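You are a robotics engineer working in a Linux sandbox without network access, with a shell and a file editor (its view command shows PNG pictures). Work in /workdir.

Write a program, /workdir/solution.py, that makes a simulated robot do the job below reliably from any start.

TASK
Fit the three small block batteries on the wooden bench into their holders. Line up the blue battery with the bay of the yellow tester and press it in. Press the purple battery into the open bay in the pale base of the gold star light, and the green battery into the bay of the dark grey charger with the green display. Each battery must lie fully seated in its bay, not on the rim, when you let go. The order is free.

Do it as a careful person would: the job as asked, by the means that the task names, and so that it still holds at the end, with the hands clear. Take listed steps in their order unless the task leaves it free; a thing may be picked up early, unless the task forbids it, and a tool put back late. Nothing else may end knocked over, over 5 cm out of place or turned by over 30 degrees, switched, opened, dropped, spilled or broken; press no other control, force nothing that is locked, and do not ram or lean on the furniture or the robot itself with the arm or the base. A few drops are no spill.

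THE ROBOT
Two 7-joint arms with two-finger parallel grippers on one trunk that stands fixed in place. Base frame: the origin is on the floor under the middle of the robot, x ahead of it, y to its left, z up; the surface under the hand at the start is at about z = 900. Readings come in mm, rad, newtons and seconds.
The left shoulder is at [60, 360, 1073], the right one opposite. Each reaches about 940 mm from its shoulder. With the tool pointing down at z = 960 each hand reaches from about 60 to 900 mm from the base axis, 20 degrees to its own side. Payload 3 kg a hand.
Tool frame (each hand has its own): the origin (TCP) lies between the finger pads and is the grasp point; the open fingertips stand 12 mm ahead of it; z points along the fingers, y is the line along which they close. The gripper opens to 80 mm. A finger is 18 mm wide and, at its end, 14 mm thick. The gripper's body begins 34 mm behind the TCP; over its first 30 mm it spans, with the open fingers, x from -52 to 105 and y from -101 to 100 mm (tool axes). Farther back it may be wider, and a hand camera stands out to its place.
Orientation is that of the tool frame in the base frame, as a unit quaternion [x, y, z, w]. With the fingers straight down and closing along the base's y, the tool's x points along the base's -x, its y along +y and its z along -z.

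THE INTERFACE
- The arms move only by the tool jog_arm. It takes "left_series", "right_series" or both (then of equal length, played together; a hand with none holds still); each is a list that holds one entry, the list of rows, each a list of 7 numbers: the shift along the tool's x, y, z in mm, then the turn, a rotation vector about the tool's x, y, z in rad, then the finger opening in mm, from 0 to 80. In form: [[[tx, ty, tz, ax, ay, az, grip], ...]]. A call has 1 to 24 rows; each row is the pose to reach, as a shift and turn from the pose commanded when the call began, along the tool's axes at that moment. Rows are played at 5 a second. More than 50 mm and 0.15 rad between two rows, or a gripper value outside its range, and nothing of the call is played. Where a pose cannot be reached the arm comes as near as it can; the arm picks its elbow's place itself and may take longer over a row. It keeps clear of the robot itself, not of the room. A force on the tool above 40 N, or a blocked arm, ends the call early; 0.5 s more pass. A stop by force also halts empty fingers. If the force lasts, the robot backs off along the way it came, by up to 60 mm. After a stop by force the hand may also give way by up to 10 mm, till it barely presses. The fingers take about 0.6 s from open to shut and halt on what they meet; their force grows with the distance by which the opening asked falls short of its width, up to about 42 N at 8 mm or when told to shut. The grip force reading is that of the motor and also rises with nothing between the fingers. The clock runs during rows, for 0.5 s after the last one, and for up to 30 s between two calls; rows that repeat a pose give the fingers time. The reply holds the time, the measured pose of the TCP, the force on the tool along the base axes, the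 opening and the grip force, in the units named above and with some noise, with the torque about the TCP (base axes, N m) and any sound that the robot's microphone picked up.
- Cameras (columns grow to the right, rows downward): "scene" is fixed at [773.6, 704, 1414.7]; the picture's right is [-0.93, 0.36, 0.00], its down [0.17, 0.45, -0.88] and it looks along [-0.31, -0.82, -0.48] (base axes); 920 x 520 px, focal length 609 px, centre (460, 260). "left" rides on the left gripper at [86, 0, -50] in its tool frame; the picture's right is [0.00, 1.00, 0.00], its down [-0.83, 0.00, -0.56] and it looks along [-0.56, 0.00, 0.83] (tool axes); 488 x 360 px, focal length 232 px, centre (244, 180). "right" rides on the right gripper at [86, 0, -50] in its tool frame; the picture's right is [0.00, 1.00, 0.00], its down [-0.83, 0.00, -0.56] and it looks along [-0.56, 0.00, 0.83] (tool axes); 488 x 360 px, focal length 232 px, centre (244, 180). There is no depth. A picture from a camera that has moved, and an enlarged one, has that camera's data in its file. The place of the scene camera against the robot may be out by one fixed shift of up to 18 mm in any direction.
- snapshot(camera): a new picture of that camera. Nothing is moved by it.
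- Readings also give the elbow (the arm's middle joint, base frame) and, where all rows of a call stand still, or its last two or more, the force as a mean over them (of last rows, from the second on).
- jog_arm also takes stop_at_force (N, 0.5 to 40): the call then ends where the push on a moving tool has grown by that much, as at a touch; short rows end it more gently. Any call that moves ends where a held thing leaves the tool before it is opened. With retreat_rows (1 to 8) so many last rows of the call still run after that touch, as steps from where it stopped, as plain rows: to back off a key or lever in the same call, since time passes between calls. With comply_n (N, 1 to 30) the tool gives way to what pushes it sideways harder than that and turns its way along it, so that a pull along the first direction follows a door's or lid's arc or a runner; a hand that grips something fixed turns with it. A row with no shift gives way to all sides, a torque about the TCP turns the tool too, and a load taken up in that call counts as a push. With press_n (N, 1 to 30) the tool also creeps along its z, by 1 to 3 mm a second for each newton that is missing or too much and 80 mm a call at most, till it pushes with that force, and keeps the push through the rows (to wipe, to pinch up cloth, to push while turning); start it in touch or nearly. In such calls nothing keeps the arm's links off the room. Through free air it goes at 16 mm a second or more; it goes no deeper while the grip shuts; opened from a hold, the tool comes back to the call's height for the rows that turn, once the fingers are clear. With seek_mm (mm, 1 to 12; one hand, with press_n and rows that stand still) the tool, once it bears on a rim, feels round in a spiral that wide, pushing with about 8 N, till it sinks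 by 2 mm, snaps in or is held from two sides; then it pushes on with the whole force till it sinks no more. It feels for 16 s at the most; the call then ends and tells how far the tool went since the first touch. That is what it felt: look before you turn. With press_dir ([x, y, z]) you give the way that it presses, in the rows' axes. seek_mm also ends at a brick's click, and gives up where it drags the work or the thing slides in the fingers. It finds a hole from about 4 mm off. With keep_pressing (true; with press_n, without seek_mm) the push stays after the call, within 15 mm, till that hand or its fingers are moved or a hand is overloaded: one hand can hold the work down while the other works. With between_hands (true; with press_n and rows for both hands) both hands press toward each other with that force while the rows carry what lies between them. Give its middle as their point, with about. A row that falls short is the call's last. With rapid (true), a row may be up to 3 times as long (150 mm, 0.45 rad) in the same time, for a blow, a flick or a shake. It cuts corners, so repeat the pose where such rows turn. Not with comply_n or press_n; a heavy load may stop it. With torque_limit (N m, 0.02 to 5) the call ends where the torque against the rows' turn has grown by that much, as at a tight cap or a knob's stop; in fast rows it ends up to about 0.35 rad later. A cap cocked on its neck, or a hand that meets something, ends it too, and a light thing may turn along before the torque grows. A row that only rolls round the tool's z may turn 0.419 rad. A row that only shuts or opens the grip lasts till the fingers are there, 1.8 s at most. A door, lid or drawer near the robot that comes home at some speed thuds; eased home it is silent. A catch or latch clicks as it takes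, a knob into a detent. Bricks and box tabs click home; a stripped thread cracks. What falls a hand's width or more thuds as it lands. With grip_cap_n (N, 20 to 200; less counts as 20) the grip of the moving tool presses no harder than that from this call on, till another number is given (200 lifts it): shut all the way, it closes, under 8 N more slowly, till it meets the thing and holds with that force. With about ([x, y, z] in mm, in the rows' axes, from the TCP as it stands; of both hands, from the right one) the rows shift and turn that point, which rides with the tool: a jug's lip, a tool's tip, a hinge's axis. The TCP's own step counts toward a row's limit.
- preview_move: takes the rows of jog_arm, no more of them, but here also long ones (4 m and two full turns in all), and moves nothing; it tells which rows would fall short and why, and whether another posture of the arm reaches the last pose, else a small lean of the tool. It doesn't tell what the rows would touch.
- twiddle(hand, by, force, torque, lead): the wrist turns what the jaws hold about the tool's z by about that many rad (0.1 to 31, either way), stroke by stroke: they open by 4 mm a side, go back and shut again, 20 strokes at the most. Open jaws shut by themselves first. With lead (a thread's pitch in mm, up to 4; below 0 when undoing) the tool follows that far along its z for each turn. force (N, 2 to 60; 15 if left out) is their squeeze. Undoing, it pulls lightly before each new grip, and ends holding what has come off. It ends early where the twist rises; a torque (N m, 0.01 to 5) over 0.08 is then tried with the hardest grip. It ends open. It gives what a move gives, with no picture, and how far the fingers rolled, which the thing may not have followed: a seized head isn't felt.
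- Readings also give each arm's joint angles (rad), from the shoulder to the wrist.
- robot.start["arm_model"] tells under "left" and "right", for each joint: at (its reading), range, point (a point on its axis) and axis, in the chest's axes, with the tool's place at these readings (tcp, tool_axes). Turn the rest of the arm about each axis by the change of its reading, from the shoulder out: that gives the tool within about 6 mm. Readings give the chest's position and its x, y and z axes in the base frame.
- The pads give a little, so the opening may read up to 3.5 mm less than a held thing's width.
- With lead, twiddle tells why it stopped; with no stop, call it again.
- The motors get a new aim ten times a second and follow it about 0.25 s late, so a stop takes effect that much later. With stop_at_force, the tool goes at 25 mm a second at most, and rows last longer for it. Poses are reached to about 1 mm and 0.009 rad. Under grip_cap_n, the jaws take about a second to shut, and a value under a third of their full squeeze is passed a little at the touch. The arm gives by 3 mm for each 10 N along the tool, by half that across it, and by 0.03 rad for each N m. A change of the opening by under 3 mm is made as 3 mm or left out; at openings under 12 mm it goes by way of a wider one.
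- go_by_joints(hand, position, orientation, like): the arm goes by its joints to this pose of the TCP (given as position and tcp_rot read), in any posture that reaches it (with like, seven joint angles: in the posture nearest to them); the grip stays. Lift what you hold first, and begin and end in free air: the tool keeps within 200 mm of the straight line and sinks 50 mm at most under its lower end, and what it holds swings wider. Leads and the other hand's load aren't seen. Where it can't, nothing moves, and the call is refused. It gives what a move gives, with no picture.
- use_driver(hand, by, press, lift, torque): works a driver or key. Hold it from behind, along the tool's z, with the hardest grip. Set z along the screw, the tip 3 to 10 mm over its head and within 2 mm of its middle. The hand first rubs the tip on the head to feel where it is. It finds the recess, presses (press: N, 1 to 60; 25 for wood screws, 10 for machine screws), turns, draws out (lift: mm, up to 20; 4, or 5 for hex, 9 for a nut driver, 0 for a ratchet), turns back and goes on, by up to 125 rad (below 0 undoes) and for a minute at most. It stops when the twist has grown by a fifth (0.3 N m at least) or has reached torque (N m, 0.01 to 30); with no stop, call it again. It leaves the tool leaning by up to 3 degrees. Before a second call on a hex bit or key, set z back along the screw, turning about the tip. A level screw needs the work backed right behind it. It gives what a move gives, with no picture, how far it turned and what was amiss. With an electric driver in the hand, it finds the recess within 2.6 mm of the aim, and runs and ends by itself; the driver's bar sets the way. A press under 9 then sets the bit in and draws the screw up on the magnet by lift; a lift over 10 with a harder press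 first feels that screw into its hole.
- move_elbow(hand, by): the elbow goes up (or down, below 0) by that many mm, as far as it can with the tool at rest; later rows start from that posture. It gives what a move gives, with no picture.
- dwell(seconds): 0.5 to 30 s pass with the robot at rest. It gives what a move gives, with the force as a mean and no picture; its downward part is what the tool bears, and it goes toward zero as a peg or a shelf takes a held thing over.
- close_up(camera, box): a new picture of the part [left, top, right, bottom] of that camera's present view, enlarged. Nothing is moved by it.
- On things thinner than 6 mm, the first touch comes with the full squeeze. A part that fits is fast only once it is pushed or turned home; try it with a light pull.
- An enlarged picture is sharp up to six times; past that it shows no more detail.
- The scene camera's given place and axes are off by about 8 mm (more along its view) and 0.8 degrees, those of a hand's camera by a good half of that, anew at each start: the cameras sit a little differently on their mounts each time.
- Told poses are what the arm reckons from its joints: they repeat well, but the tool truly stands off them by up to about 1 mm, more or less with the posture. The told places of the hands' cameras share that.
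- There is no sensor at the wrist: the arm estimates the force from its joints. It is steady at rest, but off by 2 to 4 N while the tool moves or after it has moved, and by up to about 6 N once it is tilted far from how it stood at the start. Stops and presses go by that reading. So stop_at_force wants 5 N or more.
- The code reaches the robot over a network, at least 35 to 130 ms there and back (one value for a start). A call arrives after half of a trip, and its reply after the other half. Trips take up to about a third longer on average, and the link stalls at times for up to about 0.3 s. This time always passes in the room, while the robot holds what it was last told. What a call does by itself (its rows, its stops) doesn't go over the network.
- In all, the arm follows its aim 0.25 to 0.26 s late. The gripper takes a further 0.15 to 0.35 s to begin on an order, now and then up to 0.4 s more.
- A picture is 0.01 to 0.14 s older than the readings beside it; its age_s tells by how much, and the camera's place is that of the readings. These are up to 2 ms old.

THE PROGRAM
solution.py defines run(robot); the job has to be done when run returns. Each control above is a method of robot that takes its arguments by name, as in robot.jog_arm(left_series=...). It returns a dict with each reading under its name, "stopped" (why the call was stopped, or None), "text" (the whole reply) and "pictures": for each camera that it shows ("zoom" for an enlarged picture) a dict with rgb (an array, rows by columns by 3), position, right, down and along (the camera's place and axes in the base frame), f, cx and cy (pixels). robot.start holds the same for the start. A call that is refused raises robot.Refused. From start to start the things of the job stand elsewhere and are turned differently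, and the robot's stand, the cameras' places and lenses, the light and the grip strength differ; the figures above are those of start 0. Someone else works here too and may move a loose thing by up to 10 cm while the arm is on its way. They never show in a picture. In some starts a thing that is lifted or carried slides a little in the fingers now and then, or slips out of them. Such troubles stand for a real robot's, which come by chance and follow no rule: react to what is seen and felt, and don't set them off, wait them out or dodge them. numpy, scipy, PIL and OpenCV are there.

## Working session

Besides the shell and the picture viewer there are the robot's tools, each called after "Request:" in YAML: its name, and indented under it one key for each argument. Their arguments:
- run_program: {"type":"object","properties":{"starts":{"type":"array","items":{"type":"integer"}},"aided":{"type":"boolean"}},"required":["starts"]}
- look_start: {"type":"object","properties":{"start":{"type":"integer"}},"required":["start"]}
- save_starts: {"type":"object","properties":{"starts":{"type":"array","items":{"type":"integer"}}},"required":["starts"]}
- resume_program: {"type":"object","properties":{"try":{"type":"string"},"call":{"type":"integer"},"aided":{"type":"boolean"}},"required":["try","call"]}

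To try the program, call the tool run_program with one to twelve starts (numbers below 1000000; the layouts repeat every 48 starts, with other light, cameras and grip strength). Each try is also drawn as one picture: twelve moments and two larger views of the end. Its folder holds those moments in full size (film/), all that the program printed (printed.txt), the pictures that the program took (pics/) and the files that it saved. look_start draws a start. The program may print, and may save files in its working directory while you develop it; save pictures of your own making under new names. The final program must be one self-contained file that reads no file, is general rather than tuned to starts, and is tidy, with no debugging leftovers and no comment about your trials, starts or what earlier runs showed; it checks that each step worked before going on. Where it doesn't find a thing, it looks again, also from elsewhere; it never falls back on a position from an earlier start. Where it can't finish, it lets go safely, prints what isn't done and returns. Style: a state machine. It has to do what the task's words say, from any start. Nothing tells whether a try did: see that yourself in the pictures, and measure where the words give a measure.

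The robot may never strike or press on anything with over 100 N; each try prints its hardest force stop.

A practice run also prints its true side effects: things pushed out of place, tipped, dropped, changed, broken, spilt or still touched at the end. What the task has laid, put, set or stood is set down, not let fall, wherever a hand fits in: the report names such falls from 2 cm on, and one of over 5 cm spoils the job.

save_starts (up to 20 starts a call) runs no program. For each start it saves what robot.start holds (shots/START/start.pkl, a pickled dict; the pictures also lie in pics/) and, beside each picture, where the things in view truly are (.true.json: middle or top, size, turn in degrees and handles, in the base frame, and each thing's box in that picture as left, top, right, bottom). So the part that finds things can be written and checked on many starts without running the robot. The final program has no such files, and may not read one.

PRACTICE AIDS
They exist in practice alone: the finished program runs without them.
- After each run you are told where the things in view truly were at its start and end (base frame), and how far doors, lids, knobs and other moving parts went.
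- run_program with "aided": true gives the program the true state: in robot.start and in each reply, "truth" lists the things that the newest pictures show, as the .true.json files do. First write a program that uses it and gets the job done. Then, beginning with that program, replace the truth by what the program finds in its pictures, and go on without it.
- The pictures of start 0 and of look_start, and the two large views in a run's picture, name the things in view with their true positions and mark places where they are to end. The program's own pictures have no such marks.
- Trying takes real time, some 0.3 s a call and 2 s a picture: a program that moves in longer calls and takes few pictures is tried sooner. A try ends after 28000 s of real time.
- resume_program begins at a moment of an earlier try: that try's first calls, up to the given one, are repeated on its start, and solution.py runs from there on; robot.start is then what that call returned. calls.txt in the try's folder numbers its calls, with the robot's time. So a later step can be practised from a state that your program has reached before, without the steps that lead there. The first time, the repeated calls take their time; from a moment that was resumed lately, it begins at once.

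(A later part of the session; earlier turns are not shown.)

Request:
run_program:
  starts: [319,320,321,322,324,325,326,327,329,330,331,332]

```text
start 319: the program ran to its end; ended at 401 s after 193 calls; force stops 0; side effects: none; picture: runs/032_start319/film.png
truly, at the start (base frame, mm): rechargeable battery middle [595.0, 419.0, 908.0], turned 95.0 degrees; battery tester bay top [853.0, 250.0, 930.0], turned -90.0 degrees; rechargeable battery middle [727.0, -324.0, 908.0], turned -36.0 degrees; star light battery bay top [843.0, -245.0, 922.0], turned -90.0 degrees; rechargeable battery middle [569.0, 53.0, 908.0], turned 77.0 degrees; battery charger bay top [830.0, 40.0, 932.0], turned -90.0 degrees; battery tester test key middle [762.0, 250.0, 931.0], slid to -0.0 (shut 0.0, open 2.0); battery tester middle [808.0, 250.0, 921.0], turned -90.0 degrees; battery charger middle [810.0, 40.0, 922.0], turned -90.0 degrees; star marquee light middle [878.0, -280.0, 1075.0], turned -90.0 degrees; star light battery lid middle [880.0, -245.0, 954.0], turned to 85.0 degrees (shut 0.0, open 85.0); star marquee light power switch middle [833.0, -340.0, 923.0], slid to -0.0 (shut 0.0, open 2.0); hire bench second drawer middle [701.0, -93.0, 797.0], slid to 0.0 (shut 0.0, open 320.0); bubble wand wheel middle [873.0, 570.0, 1060.0], turned to 0.0 degrees (shut 0.0, open 360.0); hire bench first drawer middle [701.0, 442.0, 797.0], slid to 0.0 (shut 0.0, open 320.0)
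truly, at the end (base frame, mm): rechargeable battery middle [853.0, 248.0, 939.0], turned -90.0 degrees; battery tester bay top [853.0, 248.0, 930.0], turned -91.0 degrees; rechargeable battery middle [843.0, -246.0, 931.0], turned -90.0 degrees; star light battery bay top [843.0, -246.0, 922.0], turned -90.0 degrees; rechargeable battery middle [830.0, 39.0, 941.0], turned -90.0 degrees; battery charger bay top [831.0, 39.0, 932.0], turned -91.0 degrees; bubble mix beaker middle [618.0, 650.0, 970.0], turned 180.0 degrees; battery tester test key middle [762.0, 249.0, 931.0], slid to -0.0 (shut 0.0, open 2.0)
truly, parts that move: battery tester test key slides from 0 (shut) to 2 (open) mm: -0 at the start, -0 to -0 on the way, -0 at the end; star light battery lid turns from 0 (shut) to 85 (open) degrees: 85 at the start, 85 to 85 on the way, 85 at the end; star marquee light power switch slides from 0 (shut) to 2 (open) mm: -0 at the start, -0 to -0 on the way, -0 at the end; hire bench second drawer slides from 0 (shut) to 320 (open) mm: 0 at the start, 0 to 0 on the way, 0 at the end; bubble wand wheel turns from 0 (shut) to 360 (open) degrees: 0 at the start, 0 to 0 on the way, 0 at the end; hire bench first drawer slides from 0 (shut) to 320 (open) mm: 0 at the start, 0 to 0 on the way, 0 at the end; mirror ball globe turns from 0 (shut) to 360 (open) degrees: -0 at the start, -0 to -0 on the way, -0 at the end; mirror ball power switch slides from 0 (shut) to 2 (open) mm: -0 at the start, -0 to -0 on the way, -0 at the end

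start 320: the program ran to its end; ended at 576 s after 324 calls; force stops 0; side effects: none; picture: runs/032_start320/film.png
truly, at the start (base frame, mm): rechargeable battery middle [715.0, 352.0, 908.0], turned 75.0 degrees; battery tester bay top [853.0, 200.0, 930.0], turned -90.0 degrees; rechargeable battery middle [650.0, -63.0, 908.0], turned -152.0 degrees; star light battery bay top [843.0, -295.0, 922.0], turned -90.0 degrees; rechargeable battery middle [699.0, -176.0, 908.0], turned 36.0 degrees; battery charger bay top [830.0, -10.0, 932.0], turned -90.0 degrees; battery tester test key middle [762.0, 200.0, 931.0], slid to -0.0 (shut 0.0, open 2.0); battery tester middle [808.0, 200.0, 921.0], turned -90.0 degrees; bubble mix beaker middle [618.0, 600.0, 970.0], turned 180.0 degrees; hire bench first drawer middle [701.0, 392.0, 797.0], slid to 0.0 (shut 0.0, open 320.0); bubble wand wheel middle [873.0, 520.0, 1060.0], turned to 0.0 degrees (shut 0.0, open 360.0)
truly, at the end (base frame, mm): rechargeable battery middle [854.0, 198.0, 939.0], turned -90.0 degrees; battery tester bay top [853.0, 199.0, 930.0], turned -91.0 degrees; rechargeable battery middle [843.0, -297.0, 931.0], turned -90.0 degrees; star light battery bay top [843.0, -296.0, 922.0], turned -90.0 degrees; rechargeable battery middle [830.0, -11.0, 941.0], turned -90.0 degrees; battery charger bay top [831.0, -11.0, 932.0], turned -91.0 degrees; bubble mix beaker middle [618.0, 600.0, 970.0], turned 180.0 degrees; battery tester test key middle [762.0, 200.0, 931.0], slid to -0.0 (shut 0.0, open 2.0)
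truly, parts that move: battery tester test key slides from 0 (shut) to 2 (open) mm: -0 at the start, -0 to -0 on the way, -0 at the end; hire bench first drawer slides from 0 (shut) to 320 (open) mm: 0 at the start, 0 to 0 on the way, 0 at the end; bubble wand wheel turns from 0 (shut) to 360 (open) degrees: 0 at the start, 0 to 0 on the way, 0 at the end; bubble machine power switch slides from 0 (shut) to 2 (open) mm: -0 at the start, -0 to -0 on the way, -0 at the end; star light battery lid turns from 0 (shut) to 85 (open) degrees: 85 at the start, 85 to 85 on the way, 85 at the end; star marquee light power switch slides from 0 (shut) to 2 (open) mm: -0 at the start, -0 to -0 on the way, -0 at the end; hire bench second drawer slides from 0 (shut) to 320 (open) mm: 0 at the start, 0 to 0 on the way, 0 at the end; mirror ball globe turns from 0 (shut) to 360 (open) degrees: -0 at the start, -0 to -0 on the way, -0 at the end
The blue battery slipped out of the fingers; looking for it.
The blue battery slipped out of the fingers; looking for it.
The blue battery slipped out of the fingers; looking for it.
The blue battery slipped out of the fingers; looking for it.
The green battery slipped out of the fingers; looking for it.
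The green battery slipped out of the fingers; looking for it.
The green battery slipped out of the fingers; looking for it.
The green battery slipped out of the fingers; looking for it.
The green battery slipped out of the fingers; looking for it.

start 321: the program ran to its end; ended at 352 s after 179 calls; force stops 0; side effects: none; picture: runs/032_start321/film.png
truly, at the start (base frame, mm): rechargeable battery middle [578.0, 454.0, 908.0], turned -8.0 degrees; battery tester bay top [853.0, 250.0, 930.0], turned -90.0 degrees; rechargeable battery middle [638.0, -344.0, 908.0], turned 57.0 degrees; star light battery bay top [843.0, -245.0, 922.0], turned -90.0 degrees; rechargeable battery middle [859.0, -57.0, 908.0], turned 69.0 degrees; battery charger bay top [830.0, 40.0, 932.0], turned -90.0 degrees; star marquee light middle [878.0, -280.0, 1075.0], turned -90.0 degrees; battery tester test key middle [762.0, 250.0, 931.0], slid to -0.0 (shut 0.0, open 2.0); star light battery lid middle [880.0, -245.0, 954.0], turned to 85.0 degrees (shut 0.0, open 85.0); star marquee light power switch middle [833.0, -340.0, 923.0], slid to -0.0 (shut 0.0, open 2.0); battery tester middle [808.0, 250.0, 921.0], turned -90.0 degrees
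truly, at the end (base frame, mm): rechargeable battery middle [854.0, 248.0, 939.0], turned -90.0 degrees; battery tester bay top [853.0, 248.0, 930.0], turned -91.0 degrees; rechargeable battery middle [843.0, -246.0, 931.0], turned -90.0 degrees; star light battery bay top [843.0, -246.0, 922.0], turned -90.0 degrees; rechargeable battery middle [831.0, 37.0, 941.0], turned -90.0 degrees; battery charger bay top [831.0, 38.0, 932.0], turned -92.0 degrees; bubble mix beaker middle [618.0, 650.0, 970.0], turned 180.0 degrees; battery tester test key middle [762.0, 249.0, 931.0], slid to -0.0 (shut 0.0, open 2.0)
truly, parts that move: battery tester test key slides from 0 (shut) to 2 (open) mm: -0 at the start, -0 to -0 on the way, -0 at the end; star light battery lid turns from 0 (shut) to 85 (open) degrees: 85 at the start, 85 to 85 on the way, 85 at the end; star marquee light power switch slides from 0 (shut) to 2 (open) mm: -0 at the start, -0 to -0 on the way, -0 at the end; bubble machine power switch slides from 0 (shut) to 2 (open) mm: -0 at the start, -0 to -0 on the way, -0 at the end; hire bench first drawer slides from 0 (shut) to 320 (open) mm: 0 at the start, 0 to 0 on the way, 0 at the end; bubble wand wheel turns from 0 (shut) to 360 (open) degrees: 0 at the start, 0 to 0 on the way, 0 at the end; hire bench second drawer slides from 0 (shut) to 320 (open) mm: 0 at the start, 0 to 0 on the way, 0 at the end; mirror ball globe turns from 0 (shut) to 360 (open) degrees: -0 at the start, -0 to -0 on the way, -0 at the end

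start 322: the program ran to its end; ended at 328 s after 177 calls; force stops 0; side effects: none; picture: runs/032_start322/film.png
truly, at the start (base frame, mm): rechargeable battery middle [661.0, -111.0, 908.0], turned 139.0 degrees; battery tester bay top [853.0, 150.0, 930.0], turned -90.0 degrees; rechargeable battery middle [631.0, -296.0, 908.0], turned -159.0 degrees; star light battery bay top [843.0, -345.0, 922.0], turned -90.0 degrees; rechargeable battery middle [606.0, -181.0, 908.0], turned -7.0 degrees; battery charger bay top [830.0, -60.0, 932.0], turned -90.0 degrees; battery tester test key middle [762.0, 150.0, 931.0], slid to -0.0 (shut 0.0, open 2.0); star marquee light middle [878.0, -380.0, 1075.0], turned -90.0 degrees; star light battery lid middle [881.0, -345.0, 954.0], turned to 85.0 degrees (shut 0.0, open 85.0); star marquee light power switch middle [833.0, -440.0, 923.0], slid to -0.0 (shut 0.0, open 2.0); battery tester middle [808.0, 150.0, 921.0], turned -90.0 degrees; hire bench second drawer middle [701.0, -193.0, 797.0], slid to 0.0 (shut 0.0, open 320.0)
truly, at the end (base frame, mm): rechargeable battery middle [854.0, 148.0, 939.0], turned -90.0 degrees; battery tester bay top [853.0, 148.0, 930.0], turned -91.0 degrees; rechargeable battery middle [844.0, -346.0, 931.0], turned -90.0 degrees; star light battery bay top [843.0, -346.0, 922.0], turned -90.0 degrees; rechargeable battery middle [830.0, -62.0, 941.0], turned -90.0 degrees; battery charger bay top [831.0, -61.0, 932.0], turned -91.0 degrees; bubble mix beaker middle [618.0, 550.0, 970.0], turned 180.0 degrees
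truly, parts that move: battery tester test key slides from 0 (shut) to 2 (open) mm: -0 at the start, -0 to -0 on the way, -0 at the end; star light battery lid turns from 0 (shut) to 85 (open) degrees: 85 at the start, 85 to 85 on the way, 85 at the end; star marquee light power switch slides from 0 (shut) to 2 (open) mm: -0 at the start, -0 to -0 on the way, -0 at the end; hire bench second drawer slides from 0 (shut) to 320 (open) mm: 0 at the start, 0 to 0 on the way, 0 at the end; bubble machine power switch slides from 0 (shut) to 2 (open) mm: -0 at the start, -0 to -0 on the way, -0 at the end; bubble wand wheel turns from 0 (shut) to 360 (open) degrees: 0 at the start, 0 to 0 on the way, 0 at the end; hire bench first drawer slides from 0 (shut) to 320 (open) mm: 0 at the start, 0 to 0 on the way, 0 at the end

start 324: the program ran to its end; ended at 368 s after 331 calls; force stops 0; side effects: none; picture: runs/032_start324/film.png
truly, at the start (base frame, mm): rechargeable battery middle [625.0, 287.0, 908.0], turned -107.0 degrees; battery tester bay top [853.0, 200.0, 930.0], turned -90.0 degrees; rechargeable battery middle [650.0, -7.0, 908.0], turned 85.0 degrees; star light battery bay top [843.0, -295.0, 922.0], turned -90.0 degrees; rechargeable battery middle [691.0, -126.0, 908.0], turned -67.0 degrees; battery charger bay top [830.0, -10.0, 932.0], turned -90.0 degrees; battery tester test key middle [762.0, 200.0, 931.0], slid to -0.0 (shut 0.0, open 2.0); battery tester middle [808.0, 200.0, 921.0], turned -90.0 degrees; star marquee light middle [878.0, -330.0, 1075.0], turned -90.0 degrees; star light battery lid middle [880.0, -295.0, 954.0], turned to 85.0 degrees (shut 0.0, open 85.0); battery charger middle [810.0, -10.0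, 922.0], turned -90.0 degrees
truly, at the end (base frame, mm): rechargeable battery middle [854.0, 198.0, 939.0], turned -91.0 degrees; battery tester bay top [854.0, 198.0, 930.0], turned -91.0 degrees; rechargeable battery middle [843.0, -297.0, 931.0], turned -90.0 degrees; star light battery bay top [843.0, -296.0, 922.0], turned -90.0 degrees; rechargeable battery middle [831.0, -11.0, 941.0], turned -90.0 degrees; battery charger bay top [830.0, -11.0, 932.0], turned -91.0 degrees; bubble mix beaker middle [618.0, 600.0, 970.0], turned 180.0 degrees; battery tester test key middle [763.0, 199.0, 931.0], slid to -0.0 (shut 0.0, open 2.0)
truly, parts that move: battery tester test key slides from 0 (shut) to 2 (open) mm: -0 at the start, -0 to -0 on the way, -0 at the end; star light battery lid turns from 0 (shut) to 85 (open) degrees: 85 at the start, 85 to 85 on the way, 85 at the end; bubble machine power switch slides from 0 (shut) to 2 (open) mm: -0 at the start, -0 to -0 on the way, -0 at the end; bubble wand wheel turns from 0 (shut) to 360 (open) degrees: 0 at the start, 0 to 0 on the way, 0 at the end; hire bench first drawer slides from 0 (shut) to 320 (open) mm: 0 at the start, 0 to 0 on the way, 0 at the end; star marquee light power switch slides from 0 (shut) to 2 (open) mm: -0 at the start, -0 to -0 on the way, -0 at the end; hire bench second drawer slides from 0 (shut) to 320 (open) mm: 0 at the start, 0 to 0 on the way, 0 at the end

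start 325: the program ran to its end; ended at 307 s after 176 calls; force stops 0; side effects: none; picture: runs/032_start325/film.png
truly, at the start (base frame, mm): rechargeable battery middle [553.0, -66.0, 908.0], turned 92.0 degrees; battery tester bay top [853.0, 200.0, 930.0], turned -90.0 degrees; rechargeable battery middle [748.0, -291.0, 908.0], turned 71.0 degrees; star light battery bay top [843.0, -295.0, 922.0], turned -90.0 degrees; rechargeable battery middle [685.0, 90.0, 908.0], turned 137.0 degrees; battery charger bay top [830.0, -10.0, 932.0], turned -90.0 degrees; battery tester test key middle [762.0, 200.0, 931.0], slid to -0.0 (shut 0.0, open 2.0); battery tester middle [808.0, 200.0, 921.0], turned -90.0 degrees; bubble machine power switch middle [938.0, 460.0, 1103.0], slid to -0.0 (shut 0.0, open 2.0); star marquee light power switch middle [833.0, -390.0, 923.0], slid to -0.0 (shut 0.0, open 2.0); bubble wand wheel middle [873.0, 520.0, 1060.0], turned to 0.0 degrees (shut 0.0, open 360.0); star marquee light middle [878.0, -330.0, 1075.0], turned -90.0 degrees; star light battery lid middle [881.0, -295.0, 954.0], turned to 85.0 degrees (shut 0.0, open 85.0); battery charger middle [810.0, -10.0, 922.0], turned -90.0 degrees; bubble feed cup middle [843.0, 520.0, 951.0], turned -180.0 degrees; hire bench second drawer middle [701.0, -143.0, 797.0], slid to 0.0 (shut 0.0, open 320.0)
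truly, at the end (base frame, mm): rechargeable battery middle [853.0, 197.0, 939.0], turned -91.0 degrees; battery tester bay top [854.0, 197.0, 930.0], turned -91.0 degrees; rechargeable battery middle [844.0, -297.0, 931.0], turned -90.0 degrees; star light battery bay top [843.0, -297.0, 922.0], turned -90.0 degrees; rechargeable battery middle [830.0, -11.0, 941.0], turned -90.0 degrees; battery charger bay top [830.0, -11.0, 932.0], turned -90.0 degrees; bubble mix beaker middle [618.0, 600.0, 970.0], turned 180.0 degrees; battery tester test key middle [763.0, 200.0, 931.0], slid to -0.0 (shut 0.0, open 2.0)
truly, parts that move: battery tester test key slides from 0 (shut) to 2 (open) mm: -0 at the start, -0 to -0 on the way, -0 at the end; bubble machine power switch slides from 0 (shut) to 2 (open) mm: -0 at the start, -0 to -0 on the way, -0 at the end; star marquee light power switch slides from 0 (shut) to 2 (open) mm: -0 at the start, -0 to -0 on the way, -0 at the end; bubble wand wheel turns from 0 (shut) to 360 (open) degrees: 0 at the start, 0 to 0 on the way, 0 at the end; star light battery lid turns from 0 (shut) to 85 (open) degrees: 85 at the start, 85 to 85 on the way, 85 at the end; hire bench second drawer slides from 0 (shut) to 320 (open) mm: 0 at the start, 0 to 0 on the way, 0 at the end

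start 326: the program ran to its end; ended at 309 s after 170 calls; force stops 0; side effects: none; picture: runs/032_start326/film.png
truly, at the start (base frame, mm): rechargeable battery middle [743.0, 273.0, 908.0], turned 49.0 degrees; battery tester bay top [853.0, 150.0, 930.0], turned -90.0 degrees; rechargeable battery middle [714.0, -103.0, 908.0], turned 105.0 degrees; star light battery bay top [843.0, -345.0, 922.0], turned -90.0 degrees; rechargeable battery middle [576.0, 165.0, 908.0], turned 98.0 degrees; battery charger bay top [830.0, -60.0, 932.0], turned -90.0 degrees; battery tester test key middle [762.0, 150.0, 931.0], slid to -0.0 (shut 0.0, open 2.0); bubble wand wheel middle [873.0, 470.0, 1060.0], turned to 0.0 degrees (shut 0.0, open 360.0); battery tester middle [808.0, 150.0, 921.0], turned -90.0 degrees; bubble mix beaker middle [618.0, 550.0, 970.0], turned 180.0 degrees; bubble machine power switch middle [938.0, 410.0, 1103.0], slid to -0.0 (shut 0.0, open 2.0); star marquee light middle [878.0, -380.0, 1075.0], turned -90.0 degrees; star light battery lid middle [881.0, -345.0, 954.0], turned to 85.0 degrees (shut 0.0, open 85.0); bubble feed cup middle [843.0, 470.0, 951.0], turned -180.0 degrees; hire bench first drawer middle [701.0, 342.0, 797.0], slid to 0.0 (shut 0.0, open 320.0); star marquee light power switch middle [833.0, -440.0, 923.0], slid to -0.0 (shut 0.0, open 2.0)
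truly, at the end (base frame, mm): rechargeable battery middle [853.0, 148.0, 939.0], turned -90.0 degrees; battery tester bay top [853.0, 148.0, 930.0], turned -91.0 degrees; rechargeable battery middle [843.0, -345.0, 931.0], turned -90.0 degrees; star light battery bay top [843.0, -345.0, 922.0], turned -90.0 degrees; rechargeable battery middle [831.0, -62.0, 941.0], turned -90.0 degrees; battery charger bay top [831.0, -62.0, 932.0], turned -91.0 degrees; bubble mix beaker middle [618.0, 550.0, 970.0], turned 180.0 degrees
truly, parts that move: battery tester test key slides from 0 (shut) to 2 (open) mm: -0 at the start, -0 to -0 on the way, -0 at the end; bubble wand wheel turns from 0 (shut) to 360 (open) degrees: 0 at the start, 0 to 0 on the way, 0 at the end; bubble machine power switch slides from 0 (shut) to 2 (open) mm: -0 at the start, -0 to -0 on the way, -0 at the end; star light battery lid turns from 0 (shut) to 85 (open) degrees: 85 at the start, 85 to 85 on the way, 85 at the end; hire bench first drawer slides from 0 (shut) to 320 (open) mm: 0 at the start, 0 to 0 on the way, 0 at the end; star marquee light power switch slides from 0 (shut) to 2 (open) mm: -0 at the start, -0 to -0 on the way, -0 at the end; hire bench second drawer slides from 0 (shut) to 320 (open) mm: 0 at the start, 0 to 0 on the way, 0 at the end

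start 327: the program ran to its end; ended at 374 s after 193 calls; force stops 0; side effects: none; picture: runs/032_start327/film.png
truly, at the start (base frame, mm): rechargeable battery middle [797.0, 22.0, 908.0], turned 9.0 degrees; battery tester bay top [803.0, 150.0, 930.0], turned -90.0 degrees; rechargeable battery middle [584.0, -12.0, 908.0], turned 33.0 degrees; star light battery bay top [793.0, -345.0, 922.0], turned -90.0 degrees; rechargeable battery middle [577.0, -143.0, 908.0], turned 38.0 degrees; battery charger bay top [780.0, -60.0, 932.0], turned -90.0 degrees; battery tester test key middle [712.0, 150.0, 931.0], slid to -0.0 (shut 0.0, open 2.0); battery tester middle [758.0, 150.0, 921.0], turned -90.0 degrees; battery charger middle [760.0, -60.0, 922.0], turned -90.0 degrees
truly, at the end (base frame, mm): rechargeable battery middle [804.0, 148.0, 939.0], turned -90.0 degrees; battery tester bay top [803.0, 148.0, 930.0], turned -91.0 degrees; rechargeable battery middle [794.0, -347.0, 931.0], turned -90.0 degrees; star light battery bay top [793.0, -347.0, 922.0], turned -90.0 degrees; rechargeable battery middle [780.0, -61.0, 941.0], turned -90.0 degrees; battery charger bay top [780.0, -61.0, 932.0], turned -90.0 degrees; star marquee light power switch middle [783.0, -442.0, 923.0], slid to -0.0 (shut 0.0, open 2.0); battery tester test key middle [712.0, 149.0, 931.0], slid to -0.0 (shut 0.0, open 2.0); star marquee light middle [828.0, -381.0, 1075.0], turned -90.0 degrees; star light battery lid middle [830.0, -346.0, 954.0], turned to 85.0 degrees (shut 0.0, open 85.0)
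truly, parts that move: battery tester test key slides from 0 (shut) to 2 (open) mm: -0 at the start, -0 to -0 on the way, -0 at the end; star marquee light power switch slides from 0 (shut) to 2 (open) mm: -0 at the start, -0 to -0 on the way, -0 at the end; star light battery lid turns from 0 (shut) to 85 (open) degrees: 85 at the start, 85 to 85 on the way, 85 at the end; bubble wand wheel turns from 0 (shut) to 360 (open) degrees: 0 at the start, 0 to 0 on the way, 0 at the end; hire bench first drawer slides from 0 (shut) to 320 (open) mm: 0 at the start, 0 to 0 on the way, 0 at the end; hire bench second drawer slides from 0 (shut) to 320 (open) mm: 0 at the start, 0 to 0 on the way, 0 at the end; mirror ball globe turns from 0 (shut) to 360 (open) degrees: -0 at the start, -0 to -0 on the way, -0 at the end

start 329: the program ran to its end; ended at 316 s after 160 calls; force stops 0; side effects: none; picture: runs/032_start329/film.png
truly, at the start (base frame, mm): rechargeable battery middle [706.0, 90.0, 908.0], turned -13.0 degrees; battery tester bay top [853.0, 200.0, 930.0], turned -90.0 degrees; rechargeable battery middle [547.0, -392.0, 908.0], turned 68.0 degrees; star light battery bay top [843.0, -295.0, 922.0], turned -90.0 degrees; rechargeable battery middle [590.0, -120.0, 908.0], turned -127.0 degrees; battery charger bay top [830.0, -10.0, 932.0], turned -90.0 degrees; battery tester test key middle [762.0, 200.0, 931.0], slid to -0.0 (shut 0.0, open 2.0); battery tester middle [808.0, 200.0, 921.0], turned -90.0 degrees; battery charger middle [810.0, -10.0, 922.0], turned -90.0 degrees; star marquee light middle [878.0, -330.0, 1075.0], turned -90.0 degrees; bubble machine power switch middle [938.0, 460.0, 1103.0], slid to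 -0.0 (shut 0.0, open 2.0); star marquee light power switch middle [833.0, -390.0, 923.0], slid to -0.0 (shut 0.0, open 2.0); star light battery lid middle [881.0, -295.0, 954.0], turned to 85.0 degrees (shut 0.0, open 85.0)
truly, at the end (base frame, mm): rechargeable battery middle [853.0, 198.0, 939.0], turned -91.0 degrees; battery tester bay top [853.0, 198.0, 930.0], turned -91.0 degrees; rechargeable battery middle [844.0, -296.0, 931.0], turned -89.0 degrees; star light battery bay top [843.0, -296.0, 922.0], turned -90.0 degrees; rechargeable battery middle [830.0, -11.0, 941.0], turned -90.0 degrees; battery charger bay top [831.0, -11.0, 932.0], turned -91.0 degrees; bubble mix beaker middle [618.0, 600.0, 970.0], turned 180.0 degrees; battery tester test key middle [762.0, 200.0, 931.0], slid to -0.0 (shut 0.0, open 2.0)
truly, parts that move: battery tester test key slides from 0 (shut) to 2 (open) mm: -0 at the start, -0 to -0 on the way, -0 at the end; bubble machine power switch slides from 0 (shut) to 2 (open) mm: -0 at the start, -0 to -0 on the way, -0 at the end; star marquee light power switch slides from 0 (shut) to 2 (open) mm: -0 at the start, -0 to -0 on the way, -0 at the end; star light battery lid turns from 0 (shut) to 85 (open) degrees: 85 at the start, 85 to 85 on the way, 85 at the end; bubble wand wheel turns from 0 (shut) to 360 (open) degrees: 0 at the start, 0 to 0 on the way, 0 at the end; hire bench first drawer slides from 0 (shut) to 320 (open) mm: 0 at the start, 0 to 0 on the way, 0 at the end; hire bench second drawer slides from 0 (shut) to 320 (open) mm: 0 at the start, 0 to 0 on the way, 0 at the end

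start 330: the program ran to its end; ended at 258 s after 148 calls; force stops 0; side effects: none; picture: runs/032_start330/film.png
truly, at the start (base frame, mm): rechargeable battery middle [599.0, 234.0, 908.0], turned -124.0 degrees; battery tester bay top [853.0, 200.0, 930.0], turned -90.0 degrees; rechargeable battery middle [599.0, -8.0, 908.0], turned -71.0 degrees; star light battery bay top [843.0, -295.0, 922.0], turned -90.0 degrees; rechargeable battery middle [710.0, -60.0, 908.0], turned 30.0 degrees; battery charger bay top [830.0, -10.0, 932.0], turned -90.0 degrees; battery tester test key middle [762.0, 200.0, 931.0], slid to -0.0 (shut 0.0, open 2.0); star marquee light middle [878.0, -330.0, 1075.0], turned -90.0 degrees; star light battery lid middle [880.0, -295.0, 954.0], turned to 85.0 degrees (shut 0.0, open 85.0); star marquee light power switch middle [833.0, -390.0, 923.0], slid to -0.0 (shut 0.0, open 2.0); battery tester middle [808.0, 200.0, 921.0], turned -90.0 degrees; hire bench second drawer middle [701.0, -143.0, 797.0], slid to 0.0 (shut 0.0, open 320.0); battery charger middle [810.0, -10.0, 922.0], turned -90.0 degrees; bubble mix beaker middle [618.0, 600.0, 970.0], turned 180.0 degrees; bubble wand wheel middle [873.0, 520.0, 1060.0], turned to 0.0 degrees (shut 0.0, open 360.0); hire bench first drawer middle [701.0, 392.0, 797.0], slid to 0.0 (shut 0.0, open 320.0)
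truly, at the end (base frame, mm): rechargeable battery middle [854.0, 198.0, 939.0], turned -90.0 degrees; battery tester bay top [853.0, 198.0, 930.0], turned -91.0 degrees; rechargeable battery middle [843.0, -297.0, 931.0], turned -90.0 degrees; star light battery bay top [843.0, -296.0, 922.0], turned -90.0 degrees; rechargeable battery middle [830.0, -12.0, 941.0], turned -90.0 degrees; battery charger bay top [831.0, -11.0, 932.0], turned -91.0 degrees; battery tester test key middle [762.0, 200.0, 931.0], slid to -0.0 (shut 0.0, open 2.0)
truly, parts that move: battery tester test key slides from 0 (shut) to 2 (open) mm: -0 at the start, -0 to -0 on the way, -0 at the end; star light battery lid turns from 0 (shut) to 85 (open) degrees: 85 at the start, 85 to 85 on the way, 85 at the end; star marquee light power switch slides from 0 (shut) to 2 (open) mm: -0 at the start, -0 to -0 on the way, -0 at the end; hire bench second drawer slides from 0 (shut) to 320 (open) mm: 0 at the start, 0 to 0 on the way, 0 at the end; bubble wand wheel turns from 0 (shut) to 360 (open) degrees: 0 at the start, 0 to 0 on the way, 0 at the end; hire bench first drawer slides from 0 (shut) to 320 (open) mm: 0 at the start, 0 to 0 on the way, 0 at the end; mirror ball globe turns from 0 (shut) to 360 (open) degrees: -0 at the start, -0 to -0 on the way, -0 at the end

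start 331: the program ran to its end; ended at 354 s after 192 calls; force stops 0; side effects: none; picture: runs/032_start331/film.png
truly, at the start (base frame, mm): rechargeable battery middle [576.0, 157.0, 908.0], turned 2.0 degrees; battery tester bay top [853.0, 200.0, 930.0], turned -90.0 degrees; rechargeable battery middle [666.0, -241.0, 908.0], turned 166.0 degrees; star light battery bay top [843.0, -295.0, 922.0], turned -90.0 degrees; rechargeable battery middle [688.0, 181.0, 908.0], turned 15.0 degrees; battery charger bay top [830.0, -10.0, 932.0], turned -90.0 degrees; battery tester test key middle [762.0, 200.0, 931.0], slid to -0.0 (shut 0.0, open 2.0); star marquee light middle [878.0, -330.0, 1075.0], turned -90.0 degrees; star marquee light power switch middle [833.0, -390.0, 923.0], slid to -0.0 (shut 0.0, open 2.0); star light battery lid middle [880.0, -295.0, 954.0], turned to 85.0 degrees (shut 0.0, open 85.0); battery tester middle [808.0, 200.0, 921.0], turned -90.0 degrees; hire bench second drawer middle [701.0, -143.0, 797.0], slid to 0.0 (shut 0.0, open 320.0); battery charger middle [810.0, -10.0, 922.0], turned -90.0 degrees; hire bench first drawer middle [701.0, 392.0, 797.0], slid to 0.0 (shut 0.0, open 320.0)
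truly, at the end (base frame, mm): rechargeable battery middle [853.0, 198.0, 939.0], turned -91.0 degrees; battery tester bay top [853.0, 199.0, 930.0], turned -91.0 degrees; rechargeable battery middle [843.0, -296.0, 931.0], turned -90.0 degrees; star light battery bay top [843.0, -296.0, 922.0], turned -90.0 degrees; rechargeable battery middle [831.0, -11.0, 941.0], turned -90.0 degrees; battery charger bay top [830.0, -11.0, 932.0], turned -90.0 degrees; battery tester test key middle [762.0, 199.0, 931.0], slid to -0.0 (shut 0.0, open 2.0)
truly, parts that move: battery tester test key slides from 0 (shut) to 2 (open) mm: -0 at the start, -0 to -0 on the way, -0 at the end; star marquee light power switch slides from 0 (shut) to 2 (open) mm: -0 at the start, -0 to -0 on the way, -0 at the end; star light battery lid turns from 0 (shut) to 85 (open) degrees: 85 at the start, 85 to 85 on the way, 85 at the end; hire bench second drawer slides from 0 (shut) to 320 (open) mm: 0 at the start, 0 to 0 on the way, 0 at the end; hire bench first drawer slides from 0 (shut) to 320 (open) mm: 0 at the start, 0 to 0 on the way, 0 at the end; bubble wand wheel turns from 0 (shut) to 360 (open) degrees: 0 at the start, 0 to 0 on the way, 0 at the end; mirror ball globe turns from 0 (shut) to 360 (open) degrees: -0 at the start, -0 to -0 on the way, -0 at the end

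start 332: the program ran to its end; ended at 387 s after 210 calls; force stops 0; side effects: none; picture: runs/032_start332/film.png
truly, at the start (base frame, mm): rechargeable battery middle [617.0, 257.0, 908.0], turned 78.0 degrees; battery tester bay top [853.0, 200.0, 930.0], turned -90.0 degrees; rechargeable battery middle [753.0, -258.0, 908.0], turned 116.0 degrees; star light battery bay top [843.0, -295.0, 922.0], turned -90.0 degrees; rechargeable battery middle [548.0, 46.0, 908.0], turned 128.0 degrees; battery charger bay top [830.0, -10.0, 932.0], turned -90.0 degrees; battery tester test key middle [762.0, 200.0, 931.0], slid to -0.0 (shut 0.0, open 2.0); hire bench second drawer middle [701.0, -143.0, 797.0], slid to 0.0 (shut 0.0, open 320.0); battery tester middle [808.0, 200.0, 921.0], turned -90.0 degrees; star light battery lid middle [880.0, -295.0, 954.0], turned to 85.0 degrees (shut 0.0, open 85.0); battery charger middle [810.0, -10.0, 922.0], turned -90.0 degrees; star marquee light power switch middle [833.0, -390.0, 923.0], slid to -0.0 (shut 0.0, open 2.0); star marquee light middle [878.0, -330.0, 1075.0], turned -90.0 degrees
truly, at the end (base frame, mm): rechargeable battery middle [854.0, 198.0, 939.0], turned -90.0 degrees; battery tester bay top [853.0, 199.0, 930.0], turned -91.0 degrees; rechargeable battery middle [843.0, -297.0, 931.0], turned -90.0 degrees; star light battery bay top [843.0, -296.0, 922.0], turned -90.0 degrees; rechargeable battery middle [831.0, -12.0, 941.0], turned -90.0 degrees; battery charger bay top [830.0, -11.0, 932.0], turned -91.0 degrees; bubble mix beaker middle [618.0, 600.0, 970.0], turned 180.0 degrees; battery tester test key middle [762.0, 200.0, 931.0], slid to -0.0 (shut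 0.0, open 2.0)
truly, parts that move: battery tester test key slides from 0 (shut) to 2 (open) mm: -0 at the start, -0 to -0 on the way, -0 at the end; hire bench second drawer slides from 0 (shut) to 320 (open) mm: 0 at the start, 0 to 0 on the way, 0 at the end; star light battery lid turns from 0 (shut) to 85 (open) degrees: 85 at the start, 85 to 85 on the way, 85 at the end; star marquee light power switch slides from 0 (shut) to 2 (open) mm: -0 at the start, -0 to -0 on the way, -0 at the end; bubble machine power switch slides from 0 (shut) to 2 (open) mm: -0 at the start, -0 to -0 on the way, -0 at the end; bubble wand wheel turns from 0 (shut) to 360 (open) degrees: 0 at the start, 0 to 0 on the way, 0 at the end; hire bench first drawer slides from 0 (shut) to 320 (open) mm: 0 at the start, 0 to 0 on the way, 0 at the end; mirror ball power switch slides from 0 (shut) to 2 (open) mm: -0 at the start, -0 to -0 on the way, -0 at the end
The blue battery slipped out of the fingers; looking for it.
The blue battery slipped out of the fingers; looking for it.
```

```bash
cd /workdir; python sm.py 'runs/032_*' 900; grep -c PREVIEW runs/032_start324/log.txt; grep -n -B3 -A1 'STOP' runs/032_start320/log.txt | grep -E 'STOP|==' | cut -c1-190
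```

```text
032_start319 SURVEY |BLUE LAY FIT |GREEN L P A bat? w L LAY FIT |PURPLE LAY L P A G C line ins bat? chk |rev fin u1
032_start320 SURVEY |BLUE L P A G lay (stop) <('stopped in row 9 (left hand): the held th> REC w L L P A G lay (stop) <('stopped in row 18 (left hand): the held t> REC w L P A G lay (stop) <('stopped in row 5 (left hand): the held th> REC w L P A G C (stop) <('stopped in row 7 (left hand): the held th> REC w L LAY FIT |GREEN L P A G lay (stop) <('stopped in row 19 (right hand): the held > REC w L P A G lay (stop) <('stopped in row 12 (right hand): the held > REC w L P A G lay (stop) <('stopped in row 7 (right hand): the held t> REC w L P A G C (stop) <('stopped in row 6 (right hand): the held t> REC w L L P A G C (stop) <('stopped in row 14 (right hand): the held > REC w FIT |PURPLE LAY FIT |rev fin u0
032_start321 SURVEY bay? |BLUE LAY FIT |GREEN LAY FIT |PURPLE LAY FIT |rev fin u2
032_start322 SURVEY |BLUE LAY FIT |GREEN LAY FIT |PURPLE LAY FIT |rev fin u0
032_start324 SURVEY |BLUE L P A G C pv <NoWay()> REC lay pv <NoWay()> REC lay pv <NoWay()> REC set w L P A G C pv <NoWay()> REC lay pv <NoWay()> REC lay pv <NoWay()> REC set w LAY FIT |GREEN FIT |PURPLE LAY FIT |rev fin u0
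032_start325 SURVEY |BLUE L LAY FIT |GREEN LAY FIT |PURPLE L P A G lay set (stop) w L P A G C line ins bat? chk |rev fin u0
032_start326 SURVEY |BLUE LAY FIT |GREEN LAY FIT |PURPLE LAY FIT |rev fin u1
032_start327 SURVEY |BLUE LAY FIT |GREEN L P A bat? w L LAY FIT |PURPLE LAY FIT |rev fin u2
032_start329 SURVEY |BLUE LAY FIT |GREEN L FIT |PURPLE LAY L P A G C line ins bat? chk |rev fin u1
032_start330 SURVEY |BLUE LAY FIT |GREEN LAY FIT |PURPLE FIT |rev fin u0
032_start331 SURVEY |BLUE L P A bat? w L LAY FIT |GREEN LAY FIT |PURPLE LAY L P A G C line ins bat? chk |rev fin u0
032_start332 SURVEY |BLUE LAY L P A G C (stop) <('stopped in row 5 (left hand): the held th> REC w L P A G C (stop) <('stopped in row 5 (left hand): the held th> REC w FIT |GREEN L P A G lay set (stop) w FIT |PURPLE LAY FIT |rev fin u1
136
15-== pick_up blue left [715.1 351.4 915.3 254.8   0. ] [ 0.6  0.6 -0.7  1.8  0.5  0.9  1. ]
17-== lay_out blue left [715.1 351.4 915.3 254.8   0. ] [ 0.6  0.6 -0.7  1.8  0.5  0.9  1. ]
18:   STOP stopped in row 9 (left hand): the held thing left the tool; the commanded pose is now the measured one [646.3, 248.5, 930.8] [-1.9, 1.6, -0.7] 0.0 clock: 71.8 left_position: [646.
31-== pick_up blue left [685.7 307.8 914.9 254.9   0. ] [ 0.8  0.6 -0.8  1.9  0.6  0.9  1. ]
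33-== lay_out blue left [685.7 307.8 914.9 254.9   0. ] [ 0.8  0.6 -0.8  1.9  0.6  0.9  1. ]
34:   STOP stopped in row 18 (left hand): the held thing left the tool; the commanded pose is now the measured one [646.4, 248.6, 929.8] [-1.7, 2.3, -1.8] 0.0 clock: 111.4 left_position: [64
45-== pick_up blue left [646.9 249.  914.8 204.2   0. ] [ 0.8  0.4 -0.6  2.   0.3  0.8  0.4]
47-== lay_out blue left [646.9 249.  914.8 204.2   0. ] [ 0.8  0.4 -0.6  2.   0.3  0.8  0.4]
48:   STOP stopped in row 5 (left hand): the held thing left the tool; the commanded pose is now the measured one [645.9, 249.1, 929.4] [-1.4, 2.8, -2.2] 6.8 clock: 145.3 left_position: [645
61-== pick_up blue left [644.4 251.8 926.3  45.2  42. ] [ 0.5  0.3 -0.2  2.2 -1.2  0.6 -1.1]
63-== carry blue left [644.4 251.8 926.3  45.2  42. ] [ 0.5  0.3 -0.2  2.2 -1.2  0.6 -1.1]
64:   STOP stopped in row 7 (left hand): the held thing left the tool; the commanded pose is now the measured one [669.8, 237.3, 974.7] [-1.1, 2.2, -1.5] 3.8 clock: 172.2 left_position: [669
113-== pick_up green right [ 699.  -176.1  915.3 -233.3    0. ] [ 1.1  0.9 -1.   1.7  0.8  1.1  0.7]
115-== lay_out green right [ 699.  -176.1  915.3 -233.3    0. ] [ 1.1  0.9 -1.   1.7  0.8  1.1  0.7]
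116:   STOP stopped in row 19 (right hand): the held thing left the tool; the commanded pose is now the measured one [699.6, -177.4, 945.5] [-0.6, -0.4, -0.6] 37.4 clock: 312.3 left_position
127-== pick_up green right [ 698.7 -178.8  914.5 -250.5    0. ] [ 1.1  0.9 -1.   1.7  0.8  1.1  1. ]
129-== lay_out green right [ 698.7 -178.8  914.5 -250.5    0. ] [ 1.1  0.9 -1.   1.7  0.8  1.1  1. ]
130:   STOP stopped in row 12 (right hand): the held thing left the tool; the commanded pose is now the measured one [698.6, -179.4, 945.6] [0.1, -0.3, -0.6] 0.0 clock: 343.8 left_position: 
141-== pick_up green right [ 698.1 -178.1  914.7 -227.1    0. ] [ 1.1  0.8 -1.   1.7  0.7  1.1  0.7]
143-== lay_out green right [ 698.1 -178.1  914.7 -227.1    0. ] [ 1.1  0.8 -1.   1.7  0.7  1.1  0.7]
144:   STOP stopped in row 7 (right hand): the held thing left the tool; the commanded pose is now the measured one [699.0, -177.9, 944.2] [0.4, -0.6, 0.4] 0.0 clock: 380.8 left_position: [4
157-== pick_up green right [ 699.1 -178.4  926.8  -18.2   41.9] [ 1.1  0.6 -0.9  2.1 -0.7  0.1 -1.7]
159-== carry green right [ 699.1 -178.4  926.8  -18.2   41.9] [ 1.1  0.6 -0.9  2.1 -0.7  0.1 -1.7]
160:   STOP stopped in row 6 (right hand): the held thing left the tool; the commanded pose is now the measured one [699.1, -145.2, 979.2] [-0.1, -0.4, -2.6] 1.7 clock: 403.1 left_position: 
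175-== pick_up green right [ 696.1 -183.2  926.6  -19.1   42.2] [ 1.   0.5 -0.8  2.1 -0.9  0.1 -1.5]
177-== carry green right [ 696.1 -183.2  926.6  -19.1   42.2] [ 1.   0.5 -0.8  2.1 -0.9  0.1 -1.5]
178:   STOP stopped in row 14 (right hand): the held thing left the tool; the commanded pose is now the measured one [702.5, -6.6, 978.7] [-0.2, -1.0, -2.2] 33.2 clock: 428.8 left_position: 
```

```bash
cd /workdir && grep -v PREVIEW runs/032_start324/log.txt | sed -n 8,50p | cut -c1-200; grep PREVIEW runs/032_start324/log.txt | cut -c1-260 | sed -n '1,6p;40,42p'; cat t22.py
```

```text
== locate blue right [ 690.3 -261.3 1130.5    0.    42.2] [ 1.1 -0.  -1.   2.2 -0.5  0.2 -2.6]
   bat [627.1 287.7 908.3] yaw 73.1 sl 0.1 h 136.3 
   lies [627.1 287.7 908.3] yaw -106.9 sl 0.1 [ 0. -0.  1.] 
== plan blue left [ 564.6  294.3 1050.8   -7.5   19.8] [ 0.5 -0.3 -0.4  2.5 -0.2  0.5 -3. ]
   grip left (0, 1, 42, 11.9, 7, 0, 0) for_bay True cpu 0.0
== approach blue left [ 564.6  294.3 1050.8   -7.5   19.8] [ 0.5 -0.3 -0.4  2.5 -0.2  0.5 -3. ]
   bat [627.2 287.3 908.1] yaw -107.1 sl 0.1 h 41.5 
   bat [627.2 287.7 907.4] yaw -106.9 sl 0.2 h 13.0 
   bat [626.6 287.8 907.5] yaw -106.8 sl 0.5 h 12.2 
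== pick_up blue left [627.  287.3 926.5 -17.3  42.2] [ 2.5 -0.4 -2.3  2.5  0.1 -0.4 -3.6]
   width 42.9 38.6
== carry blue left [627.  287.3 926.5 -17.3  42.2] [ 2.5 -0.4 -2.3  2.5  0.1 -0.4 -3.6]
   HINDERED NoWay()
== recover blue left [627.  287.3 926.5 -17.3  42.2] [ 2.5 -0.4 -2.3  2.5  0.1 -0.4 -3.6]
== lay_out blue left [627.  287.3 926.5 -17.3  42.2] [ 2.5 -0.4 -2.3  2.5  0.1 -0.4 -3.6]
   HINDERED NoWay()
== recover blue left [627.  287.3 926.5 -17.3  42.2] [ 2.5 -0.4 -2.3  2.5  0.1 -0.4 -3.6]
== lay_out blue left [627.  287.3 926.5 -17.3  42.2] [ 2.5 -0.4 -2.3  2.5  0.1 -0.4 -3.6]
   HINDERED NoWay()
== recover blue left [627.  287.3 926.5 -17.3  42.2] [ 2.5 -0.4 -2.3  2.5  0.1 -0.4 -3.6]
== set_down blue left [627.  287.3 926.5 -17.3  42.2] [ 2.5 -0.4 -2.3  2.5  0.1 -0.4 -3.6]
== withdraw blue left [627.  287.3 926.3 -17.3  42.2] [ 2.5 -0.4 -2.3  2.5  0.1 -0.4 -3.6]
== locate blue left [627.  287.3 956.3 -17.3  42.2] [ 2.4 -0.3 -2.2  2.5  0.1 -0.3 -3.5]
   bat [627.  287.6 908.3] yaw 73.0 sl 0.2 h 135.3 
   lies [627.  287.6 908.3] yaw -107.0 sl 0.2 [-0.  0.  1.] 
== plan blue left [ 563.8  296.4 1049.8   -7.2   20.1] [ 0.8 -0.3 -0.7  2.5 -0.4  0.6 -2.9]
   grip left (0, 1, 42, 11.9, 7, 0, 0) for_bay True cpu 0.0
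== approach blue left [ 563.8  296.4 1049.8   -7.2   20.1] [ 0.8 -0.3 -0.7  2.5 -0.4  0.6 -2.9]
   bat [627.  287.4 908.2] yaw -107.0 sl 0.2 h 41.4 
   bat [627.  287.7 907.7] yaw -107.1 sl 0.3 h 12.5 
   bat [626.9 287.7 907.6] yaw -107.0 sl 0.6 h 12.1 
== pick_up blue left [626.9 287.7 926.5 -17.   42.3] [ 2.5 -0.4 -2.3  2.5  0.2 -0.4 -3.6]
   width 42.9 39.1
== carry blue left [626.9 287.7 926.5 -17.   42.3] [ 2.5 -0.4 -2.3  2.5  0.2 -0.4 -3.6]
   HINDERED NoWay()
== recover blue left [626.9 287.7 926.5 -17.   42.3] [ 2.5 -0.4 -2.3  2.5  0.2 -0.4 -3.6]
== lay_out blue left [626.9 287.7 926.5 -17.   42.3] [ 2.5 -0.4 -2.3  2.5  0.2 -0.4 -3.6]
   HINDERED NoWay()
== recover blue left [626.9 287.7 926.5 -17.   42.3] [ 2.5 -0.4 -2.3  2.5  0.2 -0.4 -3.6]
== lay_out blue left [626.9 287.7 926.5 -17.   42.3] [ 2.5 -0.4 -2.3  2.5  0.2 -0.4 -3.6]
   HINDERED NoWay()
== recover blue left [626.9 287.7 926.5 -17.   42.3] [ 2.5 -0.4 -2.3  2.5  0.2 -0.4 -3.6]
== set_down blue left [626.9 287.7 926.5 -17.   42.3] [ 2.5 -0.4 -2.3  2.5  0.2 -0.4 -3.6]
   PREVIEW left hand would fall short: row 3, 4, 5 (row 3: joint 1, 7 at its end (1 is at the shoulder); short by 92.0 mm and 0.209 rad; another posture of the arm reaches the last pose)
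   PREVIEW left hand would fall short: row 4, 5, 6, 7 (row 4: joint 1, 7 at its end (1 is at the shoulder); short by 1.0 mm and 0.087 rad; another posture of the arm reaches the last pose)
   PREVIEW left hand would fall short: row 3, 4, 5, 6, 7 (row 3: joint 1, 7 at its end (1 is at the shoulder); short by 58.0 mm and 0.017 rad; another posture of the arm reaches the last pose)
   PREVIEW left hand would fall short: row 3, 4, 5 (row 3: joint 1, 7 at its end (1 is at the shoulder); short by 92.0 mm and 0.209 rad; another posture of the arm reaches the last pose)
   PREVIEW left hand would fall short: row 3, 4, 5 (row 3: joint 1, 7 at its end (1 is at the shoulder); short by 57.0 mm and 0.192 rad; another posture of the arm reaches the last pose)
   PREVIEW left hand would fall short: row 4, 5, 6, 7 (row 4: joint 1, 7 at its end (1 is at the shoulder); short by 2.0 mm and 0.052 rad; another posture of the arm reaches the last pose)
   PREVIEW left hand would fall short: row 3, 4, 5 (row 3: joint 1, 7 at its end (1 is at the shoulder); short by 58.0 mm and 0.192 rad; another posture of the arm reaches the last pose)
   PREVIEW left hand would fall short: row 3, 4, 5 (row 3: joint 1, 7 at its end (1 is at the shoulder); short by 23.0 mm and 0.157 rad; another posture of the arm reaches the last pose)
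   PREVIEW left hand would fall short: row 4, 5, 6, 7 (row 4: joint 1, 7 at its end (1 is at the shoulder); short by 2.0 mm and 0.052 rad; another posture of the arm reaches the last pose)
# planner coverage after the other worker's move (10 cm any way)
from t20 import *
from multiprocessing import Pool
def one(a):
    s,c,ang,dist=a
    th,b=layout(s); t=th['battery tester bay']['top'][:2]; J=job(t)
    J.batteries={k:level([*b[k]['centre'][:2],908.25],b[k]['yaw']) for k in b}; J.colour=c
    B=J.batteries[c]; B[:2,3]+=dist*np.array([np.cos(ang),np.sin(ang)])
    if gap(J,B)<8 or min(norm((B-J.batteries[k])[:2,3]) for k in b if k!=c)<55: return None
    if B[0,3]<t[0]-330: return None
    J.hand=J.hand_for(B[:3,3])
    for g,spot in J.plans():
        if J.can_do(g,spot): return True,getattr(g,'skew',0)
    return False,t,B[:2,3].round(),(B[:2,3]-t).round(),round(heading(B)),round(gap(J,B))
if __name__=='__main__':
    rng=np.random.default_rng(0); A=[]
    for s in range(48):
        th,b=layout(s)
        for c in b:
            for k in range(12):
                ang=rng.uniform(0,6.283); A.append((s,c,ang,rng.uniform(80,100)))
    P=np.array([layout(s)[1][c]['centre'][:2] for s,c,_,_ in A])+[(d*np.cos(a),d*np.sin(a)) for _,_,a,d in A]
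    far=[a for a,p in zip(A,P) if p[0]>760]; print(len(A),len(far))
    R=[r for r in Pool(2).map(one,far) if r]
    for r in R:
        if not r[0]: print(*r[1:])
    print(sum(not r[0] for r in R),len(R),'skewed',sum(r[0] and r[1]!=0 for r in R))
```

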